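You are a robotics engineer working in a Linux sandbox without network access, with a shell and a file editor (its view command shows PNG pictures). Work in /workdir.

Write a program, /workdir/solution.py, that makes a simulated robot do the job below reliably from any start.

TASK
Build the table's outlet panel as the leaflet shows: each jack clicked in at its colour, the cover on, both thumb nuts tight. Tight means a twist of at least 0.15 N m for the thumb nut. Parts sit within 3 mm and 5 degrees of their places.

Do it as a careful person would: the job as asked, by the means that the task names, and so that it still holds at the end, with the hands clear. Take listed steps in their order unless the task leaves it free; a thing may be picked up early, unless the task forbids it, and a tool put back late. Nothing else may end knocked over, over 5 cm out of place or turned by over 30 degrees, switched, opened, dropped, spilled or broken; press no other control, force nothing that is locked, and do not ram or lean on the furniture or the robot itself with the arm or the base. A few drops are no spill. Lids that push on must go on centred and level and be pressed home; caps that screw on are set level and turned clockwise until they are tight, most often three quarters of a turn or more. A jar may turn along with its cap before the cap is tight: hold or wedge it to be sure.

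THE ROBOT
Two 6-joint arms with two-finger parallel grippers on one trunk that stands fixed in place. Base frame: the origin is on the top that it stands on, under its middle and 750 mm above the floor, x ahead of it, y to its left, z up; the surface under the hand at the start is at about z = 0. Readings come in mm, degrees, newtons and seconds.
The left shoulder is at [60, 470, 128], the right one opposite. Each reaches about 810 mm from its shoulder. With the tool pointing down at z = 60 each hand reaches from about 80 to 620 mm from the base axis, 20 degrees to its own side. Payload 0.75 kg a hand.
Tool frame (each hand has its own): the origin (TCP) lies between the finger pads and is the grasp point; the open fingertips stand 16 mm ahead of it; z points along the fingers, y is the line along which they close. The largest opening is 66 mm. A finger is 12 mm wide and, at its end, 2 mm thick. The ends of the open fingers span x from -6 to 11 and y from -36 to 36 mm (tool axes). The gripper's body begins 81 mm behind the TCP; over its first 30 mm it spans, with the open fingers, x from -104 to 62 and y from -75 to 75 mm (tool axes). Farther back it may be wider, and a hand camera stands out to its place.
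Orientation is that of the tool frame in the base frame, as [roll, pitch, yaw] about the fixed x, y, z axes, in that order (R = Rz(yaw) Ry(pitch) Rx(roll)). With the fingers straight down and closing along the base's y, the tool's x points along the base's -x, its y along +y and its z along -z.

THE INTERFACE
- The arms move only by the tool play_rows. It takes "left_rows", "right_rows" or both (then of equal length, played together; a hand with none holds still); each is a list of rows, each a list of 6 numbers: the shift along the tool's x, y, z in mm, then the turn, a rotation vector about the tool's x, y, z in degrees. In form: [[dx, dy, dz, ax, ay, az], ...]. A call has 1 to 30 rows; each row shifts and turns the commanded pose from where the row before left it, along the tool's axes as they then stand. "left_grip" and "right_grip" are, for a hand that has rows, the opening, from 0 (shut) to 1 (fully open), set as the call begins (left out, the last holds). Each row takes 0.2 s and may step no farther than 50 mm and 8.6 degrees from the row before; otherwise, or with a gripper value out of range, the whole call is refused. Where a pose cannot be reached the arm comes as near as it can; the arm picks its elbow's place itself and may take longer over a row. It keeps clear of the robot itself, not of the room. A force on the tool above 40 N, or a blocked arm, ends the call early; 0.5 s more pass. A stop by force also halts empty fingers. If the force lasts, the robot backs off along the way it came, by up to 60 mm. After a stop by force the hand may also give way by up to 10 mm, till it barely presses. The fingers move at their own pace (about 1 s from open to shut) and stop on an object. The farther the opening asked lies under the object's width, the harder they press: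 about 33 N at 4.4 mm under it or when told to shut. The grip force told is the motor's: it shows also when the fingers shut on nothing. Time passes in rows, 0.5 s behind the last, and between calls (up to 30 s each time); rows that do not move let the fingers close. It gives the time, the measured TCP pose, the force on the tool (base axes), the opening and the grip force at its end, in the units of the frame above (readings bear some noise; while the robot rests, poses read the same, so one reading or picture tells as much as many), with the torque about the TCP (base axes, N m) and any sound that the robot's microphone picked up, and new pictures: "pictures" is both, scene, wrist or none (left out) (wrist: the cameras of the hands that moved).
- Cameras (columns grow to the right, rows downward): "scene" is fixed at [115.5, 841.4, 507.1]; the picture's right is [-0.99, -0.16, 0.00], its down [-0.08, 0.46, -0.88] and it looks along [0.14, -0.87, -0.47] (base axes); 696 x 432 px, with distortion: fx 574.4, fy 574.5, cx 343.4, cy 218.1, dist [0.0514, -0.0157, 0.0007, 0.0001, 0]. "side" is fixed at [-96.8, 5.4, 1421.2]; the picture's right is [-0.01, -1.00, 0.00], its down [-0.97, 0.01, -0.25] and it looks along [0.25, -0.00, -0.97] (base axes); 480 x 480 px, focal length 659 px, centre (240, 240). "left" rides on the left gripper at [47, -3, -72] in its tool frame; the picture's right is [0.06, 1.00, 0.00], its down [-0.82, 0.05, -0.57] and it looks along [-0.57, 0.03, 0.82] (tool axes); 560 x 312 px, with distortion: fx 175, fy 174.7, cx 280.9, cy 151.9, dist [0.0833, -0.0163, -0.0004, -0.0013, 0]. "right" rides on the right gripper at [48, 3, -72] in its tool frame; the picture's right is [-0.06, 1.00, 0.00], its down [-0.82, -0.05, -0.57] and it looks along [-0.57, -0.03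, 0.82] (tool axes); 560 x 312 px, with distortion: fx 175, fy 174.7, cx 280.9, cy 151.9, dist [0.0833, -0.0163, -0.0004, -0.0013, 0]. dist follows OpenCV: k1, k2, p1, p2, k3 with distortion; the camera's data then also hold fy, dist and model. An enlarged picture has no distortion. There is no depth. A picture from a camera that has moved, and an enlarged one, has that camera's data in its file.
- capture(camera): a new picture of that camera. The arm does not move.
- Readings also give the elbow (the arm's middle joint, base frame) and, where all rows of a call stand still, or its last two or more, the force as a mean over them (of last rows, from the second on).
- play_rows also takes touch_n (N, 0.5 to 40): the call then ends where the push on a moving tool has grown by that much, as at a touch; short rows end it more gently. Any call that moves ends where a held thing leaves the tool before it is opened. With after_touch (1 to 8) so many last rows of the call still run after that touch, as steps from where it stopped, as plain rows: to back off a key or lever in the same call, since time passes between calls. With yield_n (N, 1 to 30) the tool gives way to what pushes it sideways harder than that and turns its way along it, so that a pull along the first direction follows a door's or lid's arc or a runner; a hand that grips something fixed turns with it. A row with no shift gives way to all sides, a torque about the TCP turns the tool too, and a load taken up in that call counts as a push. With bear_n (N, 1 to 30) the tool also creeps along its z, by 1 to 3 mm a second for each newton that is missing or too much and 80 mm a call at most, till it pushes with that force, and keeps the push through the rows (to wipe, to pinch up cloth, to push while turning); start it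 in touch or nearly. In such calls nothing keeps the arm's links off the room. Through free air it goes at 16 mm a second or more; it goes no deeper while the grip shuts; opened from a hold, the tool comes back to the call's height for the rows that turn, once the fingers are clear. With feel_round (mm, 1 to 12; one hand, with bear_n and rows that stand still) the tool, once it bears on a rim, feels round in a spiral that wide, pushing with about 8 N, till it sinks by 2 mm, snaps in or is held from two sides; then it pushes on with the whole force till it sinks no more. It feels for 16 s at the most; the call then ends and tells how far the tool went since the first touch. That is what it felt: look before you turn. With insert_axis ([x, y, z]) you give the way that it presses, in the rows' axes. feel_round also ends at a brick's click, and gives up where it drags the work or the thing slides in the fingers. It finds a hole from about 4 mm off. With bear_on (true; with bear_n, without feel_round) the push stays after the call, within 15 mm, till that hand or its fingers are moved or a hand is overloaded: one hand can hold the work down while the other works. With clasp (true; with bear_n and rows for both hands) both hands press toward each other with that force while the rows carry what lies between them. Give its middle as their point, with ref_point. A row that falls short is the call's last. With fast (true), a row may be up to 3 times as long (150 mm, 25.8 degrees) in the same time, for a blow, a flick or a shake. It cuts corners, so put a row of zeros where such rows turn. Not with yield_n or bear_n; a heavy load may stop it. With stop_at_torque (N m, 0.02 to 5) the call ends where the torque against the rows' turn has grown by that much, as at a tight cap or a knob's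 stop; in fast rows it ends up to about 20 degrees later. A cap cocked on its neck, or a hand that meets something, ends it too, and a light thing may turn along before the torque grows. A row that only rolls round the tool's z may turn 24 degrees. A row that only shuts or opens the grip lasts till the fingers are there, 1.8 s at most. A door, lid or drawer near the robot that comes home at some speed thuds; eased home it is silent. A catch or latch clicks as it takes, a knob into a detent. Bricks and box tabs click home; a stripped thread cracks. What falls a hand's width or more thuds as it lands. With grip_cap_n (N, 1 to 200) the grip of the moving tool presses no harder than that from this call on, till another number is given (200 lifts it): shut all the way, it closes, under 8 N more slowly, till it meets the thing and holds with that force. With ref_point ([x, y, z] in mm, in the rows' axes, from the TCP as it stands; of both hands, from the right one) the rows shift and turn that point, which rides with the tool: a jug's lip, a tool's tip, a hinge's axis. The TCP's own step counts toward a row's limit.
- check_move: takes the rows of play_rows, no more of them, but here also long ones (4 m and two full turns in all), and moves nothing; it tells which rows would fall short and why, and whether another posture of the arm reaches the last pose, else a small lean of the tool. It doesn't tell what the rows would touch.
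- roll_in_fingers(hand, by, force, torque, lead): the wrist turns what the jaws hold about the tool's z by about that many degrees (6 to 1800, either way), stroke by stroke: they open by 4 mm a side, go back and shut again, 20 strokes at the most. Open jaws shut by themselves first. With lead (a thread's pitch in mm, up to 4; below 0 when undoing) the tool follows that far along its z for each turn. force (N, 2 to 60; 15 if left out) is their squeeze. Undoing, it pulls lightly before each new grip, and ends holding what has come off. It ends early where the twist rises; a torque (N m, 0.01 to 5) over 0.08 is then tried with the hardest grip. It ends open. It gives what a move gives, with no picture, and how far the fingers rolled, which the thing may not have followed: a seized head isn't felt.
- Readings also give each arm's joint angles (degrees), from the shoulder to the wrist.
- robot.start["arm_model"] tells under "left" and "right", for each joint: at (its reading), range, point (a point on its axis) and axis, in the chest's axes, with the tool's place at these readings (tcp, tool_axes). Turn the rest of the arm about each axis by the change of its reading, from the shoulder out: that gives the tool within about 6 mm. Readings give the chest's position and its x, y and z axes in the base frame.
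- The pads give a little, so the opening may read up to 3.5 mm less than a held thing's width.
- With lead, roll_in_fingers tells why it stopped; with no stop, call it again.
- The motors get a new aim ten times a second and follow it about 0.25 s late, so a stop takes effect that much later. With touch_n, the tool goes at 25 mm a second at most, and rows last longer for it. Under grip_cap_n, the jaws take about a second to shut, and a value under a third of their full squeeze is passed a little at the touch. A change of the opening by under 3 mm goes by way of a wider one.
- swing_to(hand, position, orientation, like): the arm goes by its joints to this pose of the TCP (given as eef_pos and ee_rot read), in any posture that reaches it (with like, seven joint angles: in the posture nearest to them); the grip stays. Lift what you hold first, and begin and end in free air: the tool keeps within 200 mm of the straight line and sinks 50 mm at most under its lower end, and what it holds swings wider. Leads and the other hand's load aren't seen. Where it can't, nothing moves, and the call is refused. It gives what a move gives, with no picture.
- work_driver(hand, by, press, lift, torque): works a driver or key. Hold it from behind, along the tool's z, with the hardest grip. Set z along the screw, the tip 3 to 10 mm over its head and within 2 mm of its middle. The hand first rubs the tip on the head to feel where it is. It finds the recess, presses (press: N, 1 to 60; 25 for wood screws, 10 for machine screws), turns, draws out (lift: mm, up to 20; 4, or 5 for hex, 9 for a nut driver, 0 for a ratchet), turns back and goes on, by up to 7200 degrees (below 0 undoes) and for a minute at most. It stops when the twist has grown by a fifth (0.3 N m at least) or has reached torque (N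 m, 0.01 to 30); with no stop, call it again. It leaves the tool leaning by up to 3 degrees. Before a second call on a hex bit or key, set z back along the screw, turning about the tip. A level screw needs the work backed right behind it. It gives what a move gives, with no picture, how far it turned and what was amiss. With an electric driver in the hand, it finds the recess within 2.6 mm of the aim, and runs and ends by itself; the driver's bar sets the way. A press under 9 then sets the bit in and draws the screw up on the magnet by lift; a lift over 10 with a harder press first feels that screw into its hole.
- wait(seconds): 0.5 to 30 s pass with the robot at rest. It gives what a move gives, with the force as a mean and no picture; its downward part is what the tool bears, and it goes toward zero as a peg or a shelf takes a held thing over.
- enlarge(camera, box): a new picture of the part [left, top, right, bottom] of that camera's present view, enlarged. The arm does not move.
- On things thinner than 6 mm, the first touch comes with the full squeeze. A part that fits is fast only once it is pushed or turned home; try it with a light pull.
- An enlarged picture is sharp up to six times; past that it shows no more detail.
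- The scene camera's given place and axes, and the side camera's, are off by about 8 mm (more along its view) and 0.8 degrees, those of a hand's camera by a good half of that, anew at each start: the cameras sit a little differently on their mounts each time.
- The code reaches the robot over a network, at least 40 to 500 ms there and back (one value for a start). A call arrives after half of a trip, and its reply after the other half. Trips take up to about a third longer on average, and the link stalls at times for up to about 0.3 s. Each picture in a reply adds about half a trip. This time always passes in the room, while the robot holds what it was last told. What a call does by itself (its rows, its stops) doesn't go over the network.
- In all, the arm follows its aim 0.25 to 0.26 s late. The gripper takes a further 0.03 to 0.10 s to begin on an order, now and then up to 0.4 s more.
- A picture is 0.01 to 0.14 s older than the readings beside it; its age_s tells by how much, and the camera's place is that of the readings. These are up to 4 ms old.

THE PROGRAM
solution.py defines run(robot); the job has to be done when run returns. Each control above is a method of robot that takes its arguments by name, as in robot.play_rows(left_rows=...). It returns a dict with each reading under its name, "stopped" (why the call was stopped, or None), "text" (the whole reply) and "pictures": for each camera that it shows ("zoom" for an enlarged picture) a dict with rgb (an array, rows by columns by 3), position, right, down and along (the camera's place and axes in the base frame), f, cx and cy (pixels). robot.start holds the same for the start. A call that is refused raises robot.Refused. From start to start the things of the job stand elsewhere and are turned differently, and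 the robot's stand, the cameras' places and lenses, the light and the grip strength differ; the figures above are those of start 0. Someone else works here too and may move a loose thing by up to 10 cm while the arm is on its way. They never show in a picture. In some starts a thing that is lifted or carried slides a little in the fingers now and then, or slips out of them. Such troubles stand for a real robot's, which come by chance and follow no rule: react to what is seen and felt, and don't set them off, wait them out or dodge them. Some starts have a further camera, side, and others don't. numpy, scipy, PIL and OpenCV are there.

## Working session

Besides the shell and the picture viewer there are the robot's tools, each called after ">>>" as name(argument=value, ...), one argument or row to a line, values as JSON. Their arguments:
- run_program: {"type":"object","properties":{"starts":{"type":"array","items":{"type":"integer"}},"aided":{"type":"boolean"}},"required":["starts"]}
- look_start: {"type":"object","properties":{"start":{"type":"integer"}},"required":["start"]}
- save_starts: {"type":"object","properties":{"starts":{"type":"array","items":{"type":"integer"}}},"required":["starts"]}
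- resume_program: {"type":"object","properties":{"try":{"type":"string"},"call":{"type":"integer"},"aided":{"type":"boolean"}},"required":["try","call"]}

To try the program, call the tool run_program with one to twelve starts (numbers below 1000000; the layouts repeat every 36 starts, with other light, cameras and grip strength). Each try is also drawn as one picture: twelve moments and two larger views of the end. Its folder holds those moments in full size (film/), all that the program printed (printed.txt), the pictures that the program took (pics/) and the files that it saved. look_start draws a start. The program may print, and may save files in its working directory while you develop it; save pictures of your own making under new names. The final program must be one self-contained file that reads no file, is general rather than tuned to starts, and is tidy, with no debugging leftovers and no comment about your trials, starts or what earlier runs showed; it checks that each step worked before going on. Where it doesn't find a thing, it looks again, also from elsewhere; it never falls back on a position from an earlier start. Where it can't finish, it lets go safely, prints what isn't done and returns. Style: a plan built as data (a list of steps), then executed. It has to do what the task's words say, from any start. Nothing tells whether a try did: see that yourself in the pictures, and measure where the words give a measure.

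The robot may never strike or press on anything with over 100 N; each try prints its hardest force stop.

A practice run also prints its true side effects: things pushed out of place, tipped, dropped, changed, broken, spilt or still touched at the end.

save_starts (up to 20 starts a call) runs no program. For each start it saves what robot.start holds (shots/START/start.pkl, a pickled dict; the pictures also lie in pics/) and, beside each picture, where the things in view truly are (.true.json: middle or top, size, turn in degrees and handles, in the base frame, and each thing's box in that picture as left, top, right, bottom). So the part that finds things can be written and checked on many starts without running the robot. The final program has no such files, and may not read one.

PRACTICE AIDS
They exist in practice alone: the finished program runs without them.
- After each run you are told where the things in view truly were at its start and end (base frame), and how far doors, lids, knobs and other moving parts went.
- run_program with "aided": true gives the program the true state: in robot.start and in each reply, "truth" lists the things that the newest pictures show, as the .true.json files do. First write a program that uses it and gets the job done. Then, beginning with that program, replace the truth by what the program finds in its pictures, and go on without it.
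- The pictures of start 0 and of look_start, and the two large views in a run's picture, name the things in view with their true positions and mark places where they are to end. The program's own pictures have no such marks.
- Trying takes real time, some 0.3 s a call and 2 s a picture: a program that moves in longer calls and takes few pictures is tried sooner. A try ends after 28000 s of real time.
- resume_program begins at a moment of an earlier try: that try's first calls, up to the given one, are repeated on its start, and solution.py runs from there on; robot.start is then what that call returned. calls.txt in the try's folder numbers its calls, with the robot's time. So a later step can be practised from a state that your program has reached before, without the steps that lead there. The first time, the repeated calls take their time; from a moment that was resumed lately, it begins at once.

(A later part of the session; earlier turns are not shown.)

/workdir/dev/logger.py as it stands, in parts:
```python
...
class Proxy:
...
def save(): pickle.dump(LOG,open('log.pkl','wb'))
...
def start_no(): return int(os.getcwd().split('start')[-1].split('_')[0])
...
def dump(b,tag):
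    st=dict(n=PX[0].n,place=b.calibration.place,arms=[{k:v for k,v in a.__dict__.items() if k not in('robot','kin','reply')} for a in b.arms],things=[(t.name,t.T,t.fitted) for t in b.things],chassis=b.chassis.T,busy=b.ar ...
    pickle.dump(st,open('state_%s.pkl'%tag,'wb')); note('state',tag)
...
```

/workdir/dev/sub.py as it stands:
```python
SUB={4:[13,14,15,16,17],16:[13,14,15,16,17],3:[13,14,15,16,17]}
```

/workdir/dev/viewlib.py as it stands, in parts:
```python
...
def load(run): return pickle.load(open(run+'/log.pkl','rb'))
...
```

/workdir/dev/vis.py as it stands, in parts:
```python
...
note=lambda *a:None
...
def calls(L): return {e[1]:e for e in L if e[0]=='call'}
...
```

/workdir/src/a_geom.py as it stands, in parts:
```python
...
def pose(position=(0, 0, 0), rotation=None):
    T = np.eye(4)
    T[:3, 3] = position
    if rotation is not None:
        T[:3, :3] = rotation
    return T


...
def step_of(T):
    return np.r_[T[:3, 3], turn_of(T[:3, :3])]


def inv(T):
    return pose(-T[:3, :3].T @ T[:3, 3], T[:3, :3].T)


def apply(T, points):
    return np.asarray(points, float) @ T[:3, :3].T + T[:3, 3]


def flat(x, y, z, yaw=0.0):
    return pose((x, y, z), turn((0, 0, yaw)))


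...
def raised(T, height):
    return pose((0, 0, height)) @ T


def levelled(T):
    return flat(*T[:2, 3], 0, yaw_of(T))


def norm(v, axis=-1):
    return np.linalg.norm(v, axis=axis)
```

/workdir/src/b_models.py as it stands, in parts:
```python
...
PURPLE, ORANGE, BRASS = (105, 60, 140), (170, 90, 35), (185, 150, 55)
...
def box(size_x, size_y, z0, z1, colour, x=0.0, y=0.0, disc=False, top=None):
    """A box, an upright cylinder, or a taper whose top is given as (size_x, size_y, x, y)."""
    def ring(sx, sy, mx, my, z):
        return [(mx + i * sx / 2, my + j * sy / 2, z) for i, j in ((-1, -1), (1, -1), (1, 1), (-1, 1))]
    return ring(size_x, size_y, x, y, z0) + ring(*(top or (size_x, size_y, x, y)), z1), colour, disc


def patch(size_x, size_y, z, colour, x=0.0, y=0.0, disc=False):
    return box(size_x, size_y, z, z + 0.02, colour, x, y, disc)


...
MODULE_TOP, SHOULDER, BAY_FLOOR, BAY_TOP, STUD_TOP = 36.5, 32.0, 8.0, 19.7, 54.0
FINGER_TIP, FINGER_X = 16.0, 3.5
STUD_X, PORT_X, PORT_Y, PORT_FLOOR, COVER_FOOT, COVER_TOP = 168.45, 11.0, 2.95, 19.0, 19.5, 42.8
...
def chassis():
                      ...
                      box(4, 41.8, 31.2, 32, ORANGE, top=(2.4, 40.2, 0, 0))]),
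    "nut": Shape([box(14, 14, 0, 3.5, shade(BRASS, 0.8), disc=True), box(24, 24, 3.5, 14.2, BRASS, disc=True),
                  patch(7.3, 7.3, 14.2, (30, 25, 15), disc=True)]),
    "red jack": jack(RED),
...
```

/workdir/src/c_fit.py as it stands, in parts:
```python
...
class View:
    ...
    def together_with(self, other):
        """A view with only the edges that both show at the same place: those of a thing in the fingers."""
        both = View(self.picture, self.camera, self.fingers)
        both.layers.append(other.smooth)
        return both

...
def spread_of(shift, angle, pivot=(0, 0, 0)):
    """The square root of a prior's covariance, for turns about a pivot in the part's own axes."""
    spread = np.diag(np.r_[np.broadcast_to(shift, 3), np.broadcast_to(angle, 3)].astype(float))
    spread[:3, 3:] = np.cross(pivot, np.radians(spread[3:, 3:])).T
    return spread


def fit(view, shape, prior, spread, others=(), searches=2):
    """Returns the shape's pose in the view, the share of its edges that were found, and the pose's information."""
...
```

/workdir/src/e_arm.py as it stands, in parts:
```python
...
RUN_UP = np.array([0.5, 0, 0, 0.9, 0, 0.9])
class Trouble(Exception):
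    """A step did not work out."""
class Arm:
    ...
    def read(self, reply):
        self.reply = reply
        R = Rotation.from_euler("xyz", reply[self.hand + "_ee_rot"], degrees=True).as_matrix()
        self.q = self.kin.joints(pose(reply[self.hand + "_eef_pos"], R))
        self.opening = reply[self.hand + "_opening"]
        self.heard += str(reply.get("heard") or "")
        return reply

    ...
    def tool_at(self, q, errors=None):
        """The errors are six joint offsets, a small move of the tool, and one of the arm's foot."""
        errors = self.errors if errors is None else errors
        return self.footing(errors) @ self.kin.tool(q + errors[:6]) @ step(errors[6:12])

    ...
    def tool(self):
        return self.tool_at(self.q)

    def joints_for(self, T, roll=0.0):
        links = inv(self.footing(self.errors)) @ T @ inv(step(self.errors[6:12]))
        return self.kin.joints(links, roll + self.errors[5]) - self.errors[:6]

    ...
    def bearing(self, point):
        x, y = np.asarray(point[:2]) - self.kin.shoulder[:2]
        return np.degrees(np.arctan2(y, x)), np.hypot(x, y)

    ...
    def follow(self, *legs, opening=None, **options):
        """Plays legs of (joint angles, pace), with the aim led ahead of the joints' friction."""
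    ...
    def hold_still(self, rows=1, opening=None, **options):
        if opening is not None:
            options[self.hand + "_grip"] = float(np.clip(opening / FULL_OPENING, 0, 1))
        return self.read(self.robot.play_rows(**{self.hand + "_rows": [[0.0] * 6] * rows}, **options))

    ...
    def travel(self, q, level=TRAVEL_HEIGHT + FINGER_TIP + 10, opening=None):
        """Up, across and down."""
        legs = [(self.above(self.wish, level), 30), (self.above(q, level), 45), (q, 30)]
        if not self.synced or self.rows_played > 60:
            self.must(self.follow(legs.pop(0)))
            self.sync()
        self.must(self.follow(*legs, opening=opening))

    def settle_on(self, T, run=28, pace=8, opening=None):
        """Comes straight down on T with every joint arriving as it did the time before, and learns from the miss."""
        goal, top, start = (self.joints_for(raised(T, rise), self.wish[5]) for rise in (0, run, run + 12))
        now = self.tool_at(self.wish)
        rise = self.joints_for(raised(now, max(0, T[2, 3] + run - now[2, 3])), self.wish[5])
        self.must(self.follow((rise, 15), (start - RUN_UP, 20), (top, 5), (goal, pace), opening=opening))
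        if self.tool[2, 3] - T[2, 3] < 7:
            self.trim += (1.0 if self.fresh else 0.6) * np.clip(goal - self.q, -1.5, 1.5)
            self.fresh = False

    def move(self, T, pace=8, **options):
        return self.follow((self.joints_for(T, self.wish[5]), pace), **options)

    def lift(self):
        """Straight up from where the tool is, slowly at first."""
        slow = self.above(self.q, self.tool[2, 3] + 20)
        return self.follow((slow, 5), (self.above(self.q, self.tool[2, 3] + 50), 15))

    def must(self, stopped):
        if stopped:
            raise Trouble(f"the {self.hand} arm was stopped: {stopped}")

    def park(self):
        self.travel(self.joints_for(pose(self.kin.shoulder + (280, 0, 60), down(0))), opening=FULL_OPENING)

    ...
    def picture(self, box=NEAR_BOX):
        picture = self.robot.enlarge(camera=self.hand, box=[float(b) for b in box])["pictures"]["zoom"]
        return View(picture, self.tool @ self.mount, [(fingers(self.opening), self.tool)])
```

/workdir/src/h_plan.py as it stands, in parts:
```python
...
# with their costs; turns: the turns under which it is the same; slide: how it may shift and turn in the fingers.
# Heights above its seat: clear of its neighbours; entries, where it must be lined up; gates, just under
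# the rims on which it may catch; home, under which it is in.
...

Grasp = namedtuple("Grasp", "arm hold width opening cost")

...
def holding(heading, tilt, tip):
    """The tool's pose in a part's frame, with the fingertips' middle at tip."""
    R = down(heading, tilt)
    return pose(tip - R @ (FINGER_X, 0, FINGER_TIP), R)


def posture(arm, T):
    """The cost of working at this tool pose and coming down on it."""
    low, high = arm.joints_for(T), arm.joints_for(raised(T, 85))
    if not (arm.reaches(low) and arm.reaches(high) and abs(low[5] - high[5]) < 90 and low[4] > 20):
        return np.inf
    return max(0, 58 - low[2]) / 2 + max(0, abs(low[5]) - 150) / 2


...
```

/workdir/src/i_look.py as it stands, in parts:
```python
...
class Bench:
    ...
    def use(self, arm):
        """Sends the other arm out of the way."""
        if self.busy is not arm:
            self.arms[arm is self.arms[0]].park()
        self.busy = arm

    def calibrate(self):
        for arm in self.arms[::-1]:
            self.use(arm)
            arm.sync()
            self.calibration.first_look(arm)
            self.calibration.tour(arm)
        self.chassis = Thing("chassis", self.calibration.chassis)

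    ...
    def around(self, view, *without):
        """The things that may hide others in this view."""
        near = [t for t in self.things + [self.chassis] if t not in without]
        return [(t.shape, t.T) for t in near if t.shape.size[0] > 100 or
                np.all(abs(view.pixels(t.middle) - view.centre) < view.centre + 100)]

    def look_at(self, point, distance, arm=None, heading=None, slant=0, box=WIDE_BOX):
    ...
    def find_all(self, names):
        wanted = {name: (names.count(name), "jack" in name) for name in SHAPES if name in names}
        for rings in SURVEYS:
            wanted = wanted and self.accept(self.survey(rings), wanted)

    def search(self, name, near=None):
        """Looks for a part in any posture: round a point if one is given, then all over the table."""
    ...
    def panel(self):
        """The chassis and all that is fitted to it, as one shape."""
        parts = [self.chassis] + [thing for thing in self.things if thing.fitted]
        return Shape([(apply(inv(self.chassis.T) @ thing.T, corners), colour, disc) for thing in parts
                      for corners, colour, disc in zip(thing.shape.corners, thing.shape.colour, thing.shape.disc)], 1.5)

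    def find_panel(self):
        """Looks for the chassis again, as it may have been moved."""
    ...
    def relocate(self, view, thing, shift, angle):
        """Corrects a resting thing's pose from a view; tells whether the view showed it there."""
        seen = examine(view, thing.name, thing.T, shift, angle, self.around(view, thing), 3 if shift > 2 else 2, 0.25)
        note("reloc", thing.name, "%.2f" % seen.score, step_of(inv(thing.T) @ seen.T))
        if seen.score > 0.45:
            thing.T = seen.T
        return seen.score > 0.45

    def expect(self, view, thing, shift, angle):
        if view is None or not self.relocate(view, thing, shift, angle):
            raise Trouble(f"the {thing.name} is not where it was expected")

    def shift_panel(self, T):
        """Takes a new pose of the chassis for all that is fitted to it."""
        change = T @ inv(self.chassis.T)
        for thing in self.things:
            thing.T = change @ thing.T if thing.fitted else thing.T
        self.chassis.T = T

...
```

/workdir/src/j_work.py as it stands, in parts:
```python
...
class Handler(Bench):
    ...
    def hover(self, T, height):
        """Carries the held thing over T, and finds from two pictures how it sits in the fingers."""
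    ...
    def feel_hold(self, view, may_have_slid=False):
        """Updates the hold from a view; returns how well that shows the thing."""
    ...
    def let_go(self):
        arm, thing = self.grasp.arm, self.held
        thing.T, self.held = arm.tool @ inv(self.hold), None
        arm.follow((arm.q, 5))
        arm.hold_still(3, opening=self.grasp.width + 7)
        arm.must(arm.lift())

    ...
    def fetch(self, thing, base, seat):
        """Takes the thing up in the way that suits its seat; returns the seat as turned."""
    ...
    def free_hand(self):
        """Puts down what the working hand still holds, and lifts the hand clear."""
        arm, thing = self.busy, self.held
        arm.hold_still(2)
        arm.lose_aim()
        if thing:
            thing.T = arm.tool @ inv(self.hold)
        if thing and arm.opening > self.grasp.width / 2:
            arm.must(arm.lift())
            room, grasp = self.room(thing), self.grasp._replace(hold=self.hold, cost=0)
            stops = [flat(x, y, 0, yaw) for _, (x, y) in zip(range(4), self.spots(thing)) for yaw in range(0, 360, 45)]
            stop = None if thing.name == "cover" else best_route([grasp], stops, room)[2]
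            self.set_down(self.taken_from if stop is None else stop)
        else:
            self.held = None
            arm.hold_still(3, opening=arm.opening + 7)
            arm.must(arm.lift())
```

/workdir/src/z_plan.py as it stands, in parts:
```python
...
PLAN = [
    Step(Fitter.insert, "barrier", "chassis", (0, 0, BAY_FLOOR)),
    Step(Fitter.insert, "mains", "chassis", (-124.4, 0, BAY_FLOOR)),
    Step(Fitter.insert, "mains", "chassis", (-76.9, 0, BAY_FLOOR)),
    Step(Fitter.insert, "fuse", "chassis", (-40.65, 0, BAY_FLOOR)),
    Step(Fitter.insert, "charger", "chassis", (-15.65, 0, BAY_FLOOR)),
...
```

```bash
cd /workdir; python3 - <<'E'
p='src/b_models.py'; s=open(p).read()
s=s.replace('box(24, 24, 3.5, 14.2, BRASS, disc=True)','box(24.1, 24.1, 3.5, 14.5, BRASS, disc=True)').replace('patch(7.3, 7.3, 14.2,','patch(7.4, 7.4, 14.5,')
open(p,'w').write(s)
p='src/e_arm.py'; s=open(p).read()
s=s.replace('def settle_on(self, T, run=28, pace=8, opening=None):','def settle_on(self, T, run=28, opening=None, run_up=RUN_UP):')
s=s.replace('(start - RUN_UP, 20), (top, 5), (goal, pace)','(start - run_up, 20), (top, 5), (goal, 8)')
open(p,'w').write(s)
p='src/h_plan.py'; s=open(p).read()
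a=s.index('# Heights above its seat'); b=s.index('Grasp = namedtuple')
s=s[:a]+'''# clear: the height above its seat at which it clears all else; play: how roomy the way in is; stages: for each
# rim on the way in, the height at which it is lined up, and the gates (aim, limit) that it must then sink to.
Kind = namedtuple("Kind", "tip across turns slide clear play stages")
INTO_BAY = (17, ((4, 7.5), (-2, 4)))
MODULE = Kind(17, {1: 0}, (0, 180), (3, 0.3, 3, 0.4, 5, 0.4), 40, 1.0, (INTO_BAY,))
JACK = MODULE._replace(tip=21.5, across={1: 0, 0: 5}, clear=20, stages=((23, ((10, 13.5), (-2, 10))),))
KINDS = dict.fromkeys(("mains", "fuse", "charger", "video", "blank"), MODULE) | {
    "white carrier": MODULE._replace(turns=(0,)), "black carrier": MODULE._replace(turns=(0,)),
    "barrier": MODULE._replace(across={0: 0, 1: 25}, clear=16),
    "end block": MODULE._replace(clear=48, stages=((51, ((37, 41),)), INTO_BAY)),
    "red jack": JACK, "yellow jack": JACK, "blue jack": JACK, "green jack": JACK,
    "cover": Kind(8, {1: 0}, (0, 180), (3, 0.3, 1, 0.3, 2, 0.4), 36, 1.0, ((28, ((14, 17.5), (7, 10.5), (-3, 2.5))),)),
    "nut": Kind(3, {1: 0}, (0, 120, 240), (2.5, 0.3, 1, 0.2, 0.2, 0.2), 7, 1.5, ((10, ((-1, 7),)),))}

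'''+s[b:]
open(p,'w').write(s)
p='src/j_work.py'; s=open(p).read()
s=s.replace('''        if thing:
            thing.T = arm.tool @ inv(self.hold)
        if thing and arm.opening > self.grasp.width / 2:''','''        loose = thing and not thing.fitted
        if loose:
            thing.T = arm.tool @ inv(self.hold)
        if loose and arm.opening > self.grasp.width / 2:''')
s=s.replace('''        thing.T, self.held = arm.tool @ inv(self.hold), None
''','''        thing.T, self.held = thing.T if thing.fitted else arm.tool @ inv(self.hold), None
''')
open(p,'w').write(s)
E
cat > src/k_fit.py <<'E'
# ---------------------------------------------------------------- fitting the parts

NUT_TORQUE, NUT_PITCH, NUT_SINK, NUT_GRIP, ROLL_RANGE = 0.22, 1.0, 4.7, 5.5, 155.0
NUDGES = np.array(list(product(np.linspace(-2, 2, 21), repeat=2)))


def bell(offsets, width):
    return np.exp(-0.5 * norm(offsets / width) ** 2)


class Fitter(Handler):
    """The actions of the plan. Each takes a thing, the base that it goes on, and its seat in the base's frame."""

    def sight(self, view, base, shift=1.0):
        """Measures where the panel lies in the frame of the arm that took this view."""
        below = apply(inv(self.chassis.T), self.busy.tool[:3, 3]) * (1, 1, 0)
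        spread = spread_of((shift, shift, 1.5), (0.3, 0.3, shift / 4), below)
        shape, others = self.chassis.shape, self.around(view, self.chassis)
        if any(thing.name == "cover" and (thing.fitted or thing is self.held) for thing in self.things):
            shape, others = self.panel(), self.around(view, self.chassis, *(t for t in self.things if t.fitted))
        T, found, _ = fit(view, shape, levelled(self.chassis.T), spread, others, searches=2 + (shift > 2))
        note("  chassis", "%.2f" % found, step_of(inv(levelled(self.chassis.T)) @ T))
        if found < 0.4:
            raise Trouble("the chassis is not where it was")
        self.shift_panel(T)
        if base is not self.chassis:
            spread = spread_of((0.6, 0.6, 0.2), (0.2, 0.2, 0.7))
            T, found, _ = fit(view, base.shape, base.T, spread, self.around(view, base), searches=1)
            note("  base", "%.2f" % found, step_of(inv(base.T) @ T))
            base.T = T if found > 0.4 else base.T

    def offset(self, goal):
        """The held thing's pose in the frame of its goal."""
        return inv(goal) @ self.busy.tool @ inv(self.hold)

    def miss(self, goal):
        """How far the held thing's foot is at most from lying over its goal."""
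        size = self.held.shape.size * (self.held.name != "nut")
        corners = np.array([(x, y, 0) for x in (-0.5, 0.5) for y in (-0.5, 0.5)]) * size
        note("  miss", step_of(self.offset(goal)))
        return abs(apply(self.offset(goal), corners) - corners)[:, :2].max()

    def line_up(self, base, seat, height, far, least, guided):
        """Brings the held thing this high over its seat, or, guided by a stud, without leaving that.

        Tells whether the pictures show it there."""
        arm, kind = self.busy, KINDS[self.held.name]
        run, run_up = (6, 0) if guided else (max(24, kind.clear + 5 - height), RUN_UP)
        for attempt in range(7):
            arm.settle_on(raised(base.T @ seat @ self.hold, height), run, run_up=run_up)
            view = arm.picture()
            if self.feel_hold(view.together_with(far)) < least:
                return False
            self.sight(view, base)
            if self.miss(base.T @ seat) < (0.65 if height < 40 else 0.9) + 0.15 * attempt:
                return True
        return False

    def sinks(self, goal, gates):
        """Lowers the held thing gate by gate, so that it never bears hard on a rim; tells whether it passed all."""
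        arm = self.busy
        for aim, limit in gates:
            arm.move(raised(goal @ self.hold, aim), 3)
            if arm.opening < self.grasp.width / 2:
                raise Trouble(f"the {self.held.name} left the fingers")
            if self.offset(goal)[2, 3] > limit:
                return False
        return True

    def goes_in(self, base, aim):
        """One try at the way in: whether the held thing got home, or None if it could not be lined up."""
        kind = KINDS[self.held.name]
        far, near, clearest = self.hover(base.T @ aim, kind.clear + 8)
        if clearest < 0.5:
            return None
        self.sight(near, base, 2.5)
        for stage, (height, gates) in enumerate(kind.stages):
            if not self.line_up(base, aim, height, far, max(clearest - 0.25, 0.5) * (stage == 0), stage > 0):
                return None
            if not self.sinks(base.T @ aim, gates):
                return False
        return True

    def lower_into(self, base, seat, holds=lambda: True):
        """Brings the held thing down into its seat; after a miss it aims where the way in most likely is."""
        arm, name, play = self.busy, self.held.name, KINDS[self.held.name].play
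        odds, blind = bell(NUDGES @ levelled(self.hold)[:2, :2], (0.8, 0.5)), 0
        for _ in range(9):
            nudge = play * NUDGES[(bell(NUDGES[:, None] - NUDGES, 0.5) @ odds).argmax()]
            home = self.goes_in(base, seat @ pose((*nudge, 0)))
            note("down", name, nudge, step_of(self.offset(base.T @ seat)), arm.reply[arm.hand + "_force"], home)
            if home is not None:
                odds *= 1 - 0.9 * bell(NUDGES - self.offset(base.T @ seat)[:2, 3] / play, 0.5)
            if home and holds():
                return
            arm.must(arm.lift())
            blind += home is None
            if blind == 3:
                break
        raise Trouble(f"the {name} does not go in")

    def check_seat(self, thing, base, seat):
        """Marks the thing as fitted if a picture shows it in its seat."""
        view, thing.T = self.busy.picture(), base.T @ seat
        self.sight(view, base, 2.5)
        thing.T = base.T @ seat
        self.expect(view, thing, 2.5, 2)
        off = step_of(inv(base.T @ seat) @ thing.T)
        note("SEATED", thing.name, off)
        if norm(off[:2]) > 2 or abs(off[2]) > 2.8 or norm(off[3:]) > 4.5:
            raise Trouble(f"the {thing.name} is not in its seat")
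        thing.T, thing.fitted = base.T @ seat, True

    def insert(self, thing, base, seat):
        seat = self.fetch(thing, base, seat)
        self.lower_into(base, seat)
        self.let_go()
        self.check_seat(thing, base, seat)

    def push_until_click(self, T):
        """Leads the tool ever farther beyond T, so that it pushes ever harder; tells whether a click was heard."""
        arm = self.busy
        for beyond in (0, 5, 10):
            if "snap" in arm.heard or arm.move(raised(T, -beyond), 3):
                break
            note("push", beyond, step_of(inv(T) @ arm.tool)[:3], arm.reply[arm.hand + "_force"], arm.heard)
        return "snap" in arm.heard

    def press(self, thing, base, seat):
        """Presses on a jack's top with both fingertips; tells whether it clicked."""
        top, options = raised(seat, thing.shape.size[2]), []
        for arm, heading, tilt in product(self.arms, (0, 180), range(-30, 31, 5)):
            hold = holding(heading, tilt, np.zeros(3))
            lowest = min((apply(hold, (FINGER_X + x, 0, FINGER_TIP)) for x in (-5, 5)), key=lambda p: p[2])
            T = top @ pose(-lowest * (0.7 if tilt else 0, 0, 1)) @ hold
            options.append((posture(arm, base.T @ T) + abs(tilt) / 3 + 5 * (arm is not self.busy), arm, T))
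        _, arm, T = min(options, key=lambda option: option[0])
        note("PRESS")
        self.use(arm)
        arm.travel(arm.joints_for(raised(base.T @ T, 40)), opening=10.6)
        self.sight(arm.picture(), self.chassis, 2.5)
        for _ in range(2):
            arm.settle_on(raised(base.T @ T, 12), 20)
        arm.heard = ""
        clicked = self.push_until_click(raised(base.T @ T, -4))
        arm.must(arm.lift())
        arm.hold_still(3, opening=30)
        return clicked

    def click_in(self, thing, base, seat):
        seat = self.fetch(thing, base, seat)
        self.busy.heard = ""
        self.lower_into(base, seat)
        thing.T, thing.fitted = base.T @ seat, self.push_until_click(raised(base.T @ seat @ self.hold, -4))
        self.let_go()
        if not (thing.fitted or self.press(thing, base, seat) or self.press(thing, base, seat)):
            raise Trouble(f"the {thing.name} did not click in")
        thing.T, thing.fitted = base.T @ seat, True

    def twist(self):
        """Turns the held nut clockwise through the wrist's range; tells whether it resisted as a tight one does."""
        arm = self.busy
        stopped = arm.follow((np.r_[arm.wish[:5], ROLL_RANGE], 40), stop_at_torque=NUT_TORQUE)
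        note("twist", arm.q[5], step_of(inv(self.chassis.T @ flat(np.sign(apply(inv(self.chassis.T), arm.tool[:3, 3])[0]) * STUD_X, 0, COVER_TOP)) @ arm.tool @ pose((0, 0, FINGER_TIP)))[:3], arm.reply[arm.hand + "_force"], arm.reply[arm.hand + "_ft_torque"][2] * 100, (stopped or "")[:60])
        return "torque" in stopped if stopped else arm.reply[arm.hand + "_ft_torque"][2] > NUT_TORQUE

    def pull(self):
        """Leads the tool a little way up; returns the force that holds it back, the joints' friction included."""
        arm = self.busy
        arm.follow((arm.joints_for(raised(arm.tool, 10), arm.q[5]), 3))
        return -arm.hold_still(3)[arm.hand + "_mean force"][2]

    def start_nut(self, thing, base, seat):
        """Sets a nut on its stud and gives it a first turn, until a light pull shows that the thread has taken it."""
        start = self.fetch(thing, base, raised(seat, STUD_TOP - COVER_TOP - NUT_SINK))
        arm = self.busy
        start = start @ flat(0, 0, 0, arm.joints_for(base.T @ start @ self.hold)[5] + ROLL_RANGE)
        self.hover(base.T @ start, 20)
        friction = self.pull()

        def holds():
            arm.move(raised(arm.tool_at(arm.wish), -3), 3)
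            self.twist()
            wander = norm(self.offset(base.T @ start)[:2, 3])
            drag = self.pull() - friction
            note("THREAD", wander, drag, friction)
            if wander < 3.5 and drag > 3.5:
                return True
            arm.follow((np.r_[arm.joints_for(raised(arm.tool, 1))[:5], -ROLL_RANGE - 14], 40))
            return False

        self.lower_into(base, start, holds)
        thing.T, thing.fitted = raised(base.T @ start, -NUT_PITCH), True
        self.let_go()

    def regrip(self, thing, base, seat):
        """Takes the nut on its stud anew, with the wrist turned back; returns how high it stands above its seat."""
        arm = self.busy
        hold = holding(0, 0, (0, 0, NUT_GRIP)) @ pose((FINGER_X, 0, 0))
        hold = flat(0, 0, 0, arm.joints_for(base.T @ seat @ hold)[5] + ROLL_RANGE) @ hold
        arm.travel(arm.joints_for(raised(base.T @ seat @ hold, 50), -ROLL_RANGE), opening=36)
        for attempt in range(4):
            arm.settle_on(raised(base.T @ seat @ hold, 18), 20)
            view = arm.picture()
            self.sight(view, base, 1 if attempt else 3)
            miss = step_of(inv(raised(base.T @ seat @ hold, 18)) @ arm.tool)
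            if norm(miss[:2]) < 1:
                break
        T, found, _ = fit(view, thing.shape, thing.T, spread_of((0.3, 0.3, 2), 0.3))
        height = (inv(base.T @ seat) @ T)[2, 3]
        note("regrip", attempt, miss[:3], "%.2f" % found, height)
        if found < 0.4:
            thing.fitted = False
            raise Trouble("the nut is not on its stud")
        arm.must(arm.move(base.T @ seat @ hold, 4))
        arm.hold_still(1, opening=0)
        arm.hold_still(1)
        thing.T = raised(base.T @ seat, max(height - NUT_PITCH, 0))
        self.held, self.grasp = thing, Grasp(arm, hold, thing.shape.size[0], 36, 0)
        return height

    def tighten(self, thing, base, seat):
        """Turns a started nut stroke by stroke, until it is down and has stopped two strokes running."""
        self.use(min(self.arms, key=lambda arm: arm.bearing((base.T @ seat)[:3, 3])[1]))
        stops = 0
        for _ in range(14):
            height = self.regrip(thing, base, seat)
            stops = stops + 1 if self.twist() and height < 3.5 else 0
            self.let_go()
            if stops == 2:
                thing.T = base.T @ seat
                return
        raise Trouble("the nut does not get tight")

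    def part_for(self, name, place):
        """The part of that name that already sits at this place, or else a loose one."""
        for _ in range(2):
            named = [thing for thing in self.things if thing.name == name]
            for thing in sorted(named, key=lambda t: not t.fitted):
                if not thing.fitted or norm(thing.T[:2, 3] - place[:2, 3]) < 10:
                    return thing
            self.search(name)

    def recover(self, thing):
        """Frees the hand after a trouble, and finds the panel and the thing again."""
        self.free_hand()
        self.find_panel()
        if thing in self.things and not thing.fitted:
            view = self.look_at(thing.middle, 200, slant=15)
            if not (view and self.relocate(view, thing, 4, 4)):
                self.things.remove(thing)
                self.search(thing.name, thing.middle)

    def screw_on(self, thing, base, seat):
        if not thing.fitted:
            self.start_nut(thing, base, seat)
        self.tighten(thing, base, seat)

    def carry_out(self, action, part, base, seat):
        base, thing = next(thing for thing in [self.chassis] + self.things if thing.name == base), None
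        for self.tries in range(7):
            try:
                if self.tries:
                    self.recover(thing)
                thing = self.part_for(part, base.T @ flat(*seat))
                return None if thing.fitted and action is not Fitter.screw_on else action(self, thing, base, flat(*seat))
            except (Trouble, self.robot.Refused) as trouble:
                print(f"Trouble: {trouble}.")
                note("TROUBLE", trouble)
        raise Trouble(f"the {part} could not be fitted")
E
cat > dev/e9.py <<'E'
SUB={}
def run(robot):
    robot=Proxy(robot); t0=time.time(); s=start_no()
    b=Fitter(robot)
    try:
        b.calibrate(); b.find_all([p.part for p in PLAN]); dump(b,'cal')
        for i in SUB.get(s,range(18)):
            b.carry_out(*PLAN[i]); dump(b,i)
        for a in b.arms: a.park()
    except Exception: print(traceback.format_exc()[-300:]); note('FAIL',traceback.format_exc()[-1500:])
    print('t',robot.t,round(time.time()-t0),round(time.process_time()))
    save()
E
echo "SUB={}" > dev/sub.py; dev/build.sh e9.py sub.py; cd dev; python3 -c "
from vis import *
C=calls(load('/workdir/runs/019_start4'))
for n,e in C.items():
    if e[2]=='play_rows' and not np.any(e[3].get('right_rows',[1])) : print(len(e[3]['right_rows']),[k for k in e[4] if 'mean' in k])
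" | sort | uniq -c; cat ../src/g_find.py
```

```text
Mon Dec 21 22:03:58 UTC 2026
     24 1 ['left_mean force', 'right_mean force']
      5 2 ['left_mean force', 'right_mean force']
      3 3 ['left_mean force', 'right_mean force']
# ---------------------------------------------------------------- finding the parts

LEVEL, SPAN = 25.0, 175


class Thing:
    def __init__(self, name, T, score=0.0):
        self.name, self.shape, self.T, self.score, self.fitted = name, SHAPES[name], T, score, False

    @property
    def middle(self):
        return apply(self.T, (0, 0, self.shape.size[2] / 2))

    @property
    def upright(self):
        return lean_of(self.T) < 30

    def overlaps(self, other):
        if norm(self.T[:3, 3] - other.T[:3, 3]) > (norm(self.shape.size) + norm(other.shape.size)) / 2:
            return False
        for a, b in ((self, other), (other, self)):
            inside = abs(apply(inv(a.T), b.middle) - (0, 0, a.shape.size[2] / 2)) - a.shape.size / 2
            if inside.max() < b.shape.size.min() / 2 - 3:
                return True
        return False


def rests(name, lying):
    """The ways a part can rest: its pose under the middle of its upper face, and that face's size and height."""
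    size = SHAPES[name].size
    if name == "cover":
        return [(pose((-167.85, 0, 0)), (38.8, 50.5, 24))]
    found = []
    for R in map(turn, [(0, 0, 0)] + lying * [(90, 0, 0), (0, 90, 0), (180, 0, 0)]):
        upper = abs(R @ size).round(1) - (0, 2.4 * (size[2] > 36 and R[2, 2] > 0.5), 0)
        found.append((pose((0, 0, upper[2] / 2) - R[:, 2] * size[2] / 2, R), tuple(upper)))
    return found


def tones(colours):
    """Brightness, and tint in two components."""
    r, g, b = np.moveaxis(log_colour(colours), -1, 0)
    return (r + g + b) / 3, (r - g) / 2 ** 0.5, (r + g - 2 * b) / 6 ** 0.5


def likeness(seen, expected, brighter=0.0, slack=0.4):
    """From 0 to 1: how well two tones agree, given that light and sheen change brightness and pale the tint."""
    (light, a, b), (light0, a0, b0) = seen, expected
    scale = np.clip((a * a0 + b * b0) / (a0 ** 2 + b0 ** 2 + 1e-6), 0.5, 1.55)
    off = ((a - scale * a0) ** 2 + (b - scale * b0) ** 2) / (0.15 + 0.12 * scale * np.hypot(a0, b0)) ** 2
    return 1 / (1 + off + ((light - light0 - brighter) / slack) ** 2)


def colour_match(view, shape, T):
    """How well the part's upper side has the colours that it should."""
    box_ = view.pixels(apply(T, shape.corners.reshape(-1, 3)))
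    lo, hi = np.maximum(box_.min(0), 0), np.minimum(box_.max(0), view.rgb.shape[1::-1])
    uv = np.stack(np.meshgrid(*np.linspace(lo, hi, 24).T), -1).reshape(-1, 2)
    depth, expected = view.cast([(shape, T)], uv)
    lit = (abs(expected[:, None] - shape.colour).max(2) < 0.1).any(1)
    keep = view.shows(uv) & np.isfinite(depth) & lit
    if keep.sum() < 8:
        return 0.0
    seen, expected = tones(view.sample(view.even, uv[keep])), tones(expected[keep])
    brighter = np.median(seen[0] - expected[0])
    return likeness(seen, expected, brighter).mean() / (1 + (brighter / 0.7) ** 2)


def outlines(view, sizes):
    """For each size of upper face: how well a rectangle's edges show at each place, and at which turn."""
    eye, centre = view.camera[:3, 3], view.on_plane(view.centre, LEVEL)
    pixel = norm(centre - eye) / 200
    grid = (np.arange(2 * SPAN + 1) - SPAN) * pixel
    plan = centre + np.stack(np.broadcast_arrays(grid[None], grid[:, None], 0), -1)
    uv = view.pixels(plan)
    colours, shown = view.sample(view.even, uv), cv2.erode(np.float32(view.shows(uv)), np.ones((3, 3)))
    image = cv2.GaussianBlur(log_colour(colours), (0, 0), 0.5)
    best = {size: np.zeros((2,) + shown.shape, np.float32) for size in sizes}
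    for yaw in range(0, 180, 10):
        M = cv2.getRotationMatrix2D((SPAN, SPAN), yaw, 1)
        turned, seen, edges = cv2.warpAffine(image, M, shown.shape), cv2.warpAffine(shown, M, shown.shape), []
        for across in (np.outer(np.ones(5), (-0.1, 0, 0.1)), np.outer((-0.1, 0, 0.1), np.ones(5))):
            edge = cv2.sqrt(cv2.transform(cv2.filter2D(turned, -1, across) ** 2, np.ones((1, 3)))) * seen
            edges.append(edge / (edge + 0.06))
        edges = [np.maximum(edges[axis] - 0.3 * edges[1 - axis], 0) for axis in (0, 1)]
        for size in sizes:
            half = np.array(size[:2]) / 2 / pixel * (eye[2] - LEVEL) / (eye[2] - size[2] - 2.5)
            sides = []
            for axis in (0, 1):
                along = cv2.blur(edges[axis], (1, max(int(2 * half[1 - axis]) - 4, 1) | 1)[::1 - 2 * axis])
                sides += [np.roll(along, sign * round(half[axis]), 1 - axis) for sign in (-1, 1)]
            score = sum(sides) / 6 + np.minimum(np.minimum(*sides[:2]), np.minimum(*sides[2:])) / 3
            score = cv2.warpAffine(score, M, shown.shape, flags=cv2.WARP_INVERSE_MAP | cv2.INTER_LINEAR)
            np.copyto(best[size][1], yaw, where=score > best[size][0])
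            np.maximum(score, best[size][0], out=best[size][0])
    return plan, pixel, tones(colours), best


def guesses(view, lying):
    """(score, name, rest, place, view) where the view may show a part; lying tells for each name if it may lie."""
    ways = [(name, rest, size) for name in lying for rest, size in rests(name, lying[name])]
    plan, pixel, colours, best = outlines(view, {size for _, _, size in ways})
    eye, found = view.camera[:3, 3], []
    alike = {name: np.float32(likeness(colours, tones(SHAPES[name].main_colour), slack=0.6)) for name in lying}
    for name, rest, size in ways:
        score, yaws = best[size]
        score = score * cv2.blur(alike[name], (int(min(size[:2]) / pixel) | 1,) * 2) ** 0.7
        peaks = np.argwhere((score == cv2.dilate(score, np.ones((7, 7)))) & (score > 0.1))
        for row, column in peaks[np.argsort(-score[tuple(peaks.T)])][:8]:
            x, y, _ = eye + (plan[row, column] - eye) * (eye[2] - size[2] - 2.5) / (eye[2] - LEVEL)
            found.append((score[row, column], name, rest, flat(x, y, 2.5, yaws[row, column]), view))
    return found


def examine(view, name, T, shift, angle, others=(), searches=2, colour_weight=0.5):
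    """A resting part fitted to the view, with a score for its edges and colours."""
    shape, up = SHAPES[name], abs(T[2, :3])
    pivot, lean = np.array([0, 0, shape.size[2] / 2]), 0.5
    if name == "cover":
        pivot[0] = np.clip(apply(inv(T), view.on_plane(view.centre, 24))[0], -STUD_X, STUD_X)
    if name == "barrier" and up[2] > 0.9:
        others, lean = list(others) + [(HOLDER, T)], 1.5
    spread = spread_of(shift + (min(shift, 2.5) - shift) * up, lean + (angle - lean) * up, pivot)
    T, found, _ = fit(view, shape, T, spread, others, searches)
    return Thing(name, T, found * colour_match(view, shape, T) ** colour_weight)


def best_views(views, thing):
    """The views that show the whole thing, the sharpest first."""
    corners = apply(thing.T, thing.shape.corners.reshape(-1, 3))
    shown = [(view.shows(view.pixels(corners)).mean(), view) for view in views]
    shown.sort(key=lambda pair: norm(pair[1].camera[:3, 3] - thing.middle) / (pair[0] + 0.01))
    return [view for share, view in shown if share > (0.3 if thing.name == "cover" else 0.7)]


def confirm(views, view, name, T):
    """The part fitted to a view, scored by that view and by the best of the others."""
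    thing = examine(view, name, T, 3, 5)
    for other in [v for v in best_views(views, thing) if v is not view][:1 if thing.score > 0.4 else 0]:
        worse, thing = sorted((thing, examine(other, name, thing.T, 2, 2)), key=lambda t: t.score)
        thing.score += 0.3 * (worse.score - thing.score)
    return thing


def find_parts(views, wanted, allowed):
    """The likely parts in the views, best first; wanted is {name: (how many, may be lying)}."""
    lying = {name: may_lie for name, (_, may_lie) in wanted.items()}
    pool = sorted((guess for view in views for guess in guesses(view, lying)), key=lambda guess: -guess[0])
    found = []
    for name, (count, may_lie) in wanted.items():
        shape, options = SHAPES[name], []
        sure = [t for t in found if t.score > 0.7]
        for score, _, rest, place, view in (guess for guess in pool if guess[1] == name):
            rough = Thing(name, place @ rest)
            if len(options) < (200 if may_lie else 100) and allowed(rough) and not any(t.overlaps(rough) for t in sure):
                for T in (place @ flat(0, 0, 0, a) @ rest for a in (0, 90, 180, 270)):
                    options.append((Thing(name, T, score * colour_match(view, shape, T) ** 2), view))
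        tried, good = [], 0
        for rough, view in sorted(options, key=lambda option: -option[0].score):
            there = [t for t in tried if t.overlaps(rough) and t.upright == rough.upright]
            if len(there) >= (1 if any(t.score > 0.78 for t in there) else 3):
                continue
            if len(tried) >= 4 * count + 6 + 4 * may_lie or (good >= count and not any(t.overlaps(rough) for t in tried)):
                continue
            tried.append(confirm(views, view, name, rough.T))
            good += tried[-1].score > 0.78 and not there
        found += tried
    chosen = []
    for thing in sorted(found, key=lambda t: -t.score - 0.05 * t.upright):
        if thing.score > 0.35 and not any(thing.overlaps(t) for t in chosen):
            chosen.append(thing)
    return chosen
```

```bash
cd /workdir; wc -l src/*.py dev/*.py | tail -70; cat dev/build.sh dev/e9.py dev/sub.py
```

```text
    31 dev/e13.py
    28 dev/e2.py
    32 dev/e3.py
    18 dev/e4.py
    19 dev/e5.py
    26 dev/e6.py
    15 dev/e7.py
    50 dev/e8.py
    12 dev/e9.py
    39 dev/explib.py
    42 dev/logger.py
    25 dev/m1.py
     1 dev/sub.py
    16 dev/t1.py
    31 dev/t10.py
    16 dev/t11.py
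     5 dev/t12.py
    20 dev/t13.py
    36 dev/t14.py
    11 dev/t15.py
    13 dev/t16.py
     5 dev/t17.py
    26 dev/t18.py
     8 dev/t19.py
    40 dev/t2.py
     3 dev/t20.py
    18 dev/t21.py
     8 dev/t22.py
    13 dev/t23.py
    15 dev/t24.py
     9 dev/t25.py
    23 dev/t26.py
    20 dev/t27.py
    23 dev/t28.py
    10 dev/t29.py
    32 dev/t3.py
    11 dev/t30.py
     6 dev/t31.py
    11 dev/t32.py
    16 dev/t33.py
    24 dev/t34.py
     8 dev/t35.py
    11 dev/t36.py
    12 dev/t37.py
    15 dev/t38.py
    18 dev/t39.py
    26 dev/t4.py
    11 dev/t40.py
     8 dev/t41.py
    23 dev/t42.py
     6 dev/t43.py
    10 dev/t44.py
     9 dev/t45.py
    12 dev/t46.py
    18 dev/t47.py
     4 dev/t48.py
    13 dev/t49.py
    28 dev/t5.py
    11 dev/t50.py
    24 dev/t51.py
    20 dev/t52.py
    20 dev/t53.py
    15 dev/t54.py
    37 dev/t6.py
    28 dev/t7.py
    43 dev/t8.py
    14 dev/t9.py
    19 dev/viewlib.py
    80 dev/vis.py
  3227 total
#!/bin/bash
cd /workdir; python3 - "$@" <<'P'
import glob,sys
parts=[open(f).read().rstrip('\n') for f in sorted(glob.glob('src/[a-z]_*.py'))+['dev/logger.py']+['dev/'+a for a in sys.argv[1:]]]
s='import os\nos.environ["OMP_NUM_THREADS"]=os.environ["OPENBLAS_NUM_THREADS"]="1"\n'+'\n\n\n'.join(parts)+'\n'
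compile(s,'s','exec'); open('solution.py','w').write(s)
P
date
SUB={}
def run(robot):
    robot=Proxy(robot); t0=time.time(); s=start_no()
    b=Fitter(robot)
    try:
        b.calibrate(); b.find_all([p.part for p in PLAN]); dump(b,'cal')
        for i in SUB.get(s,range(18)):
            b.carry_out(*PLAN[i]); dump(b,i)
        for a in b.arms: a.park()
    except Exception: print(traceback.format_exc()[-300:]); note('FAIL',traceback.format_exc()[-1500:])
    print('t',robot.t,round(time.time()-t0),round(time.process_time()))
    save()
SUB={}
```

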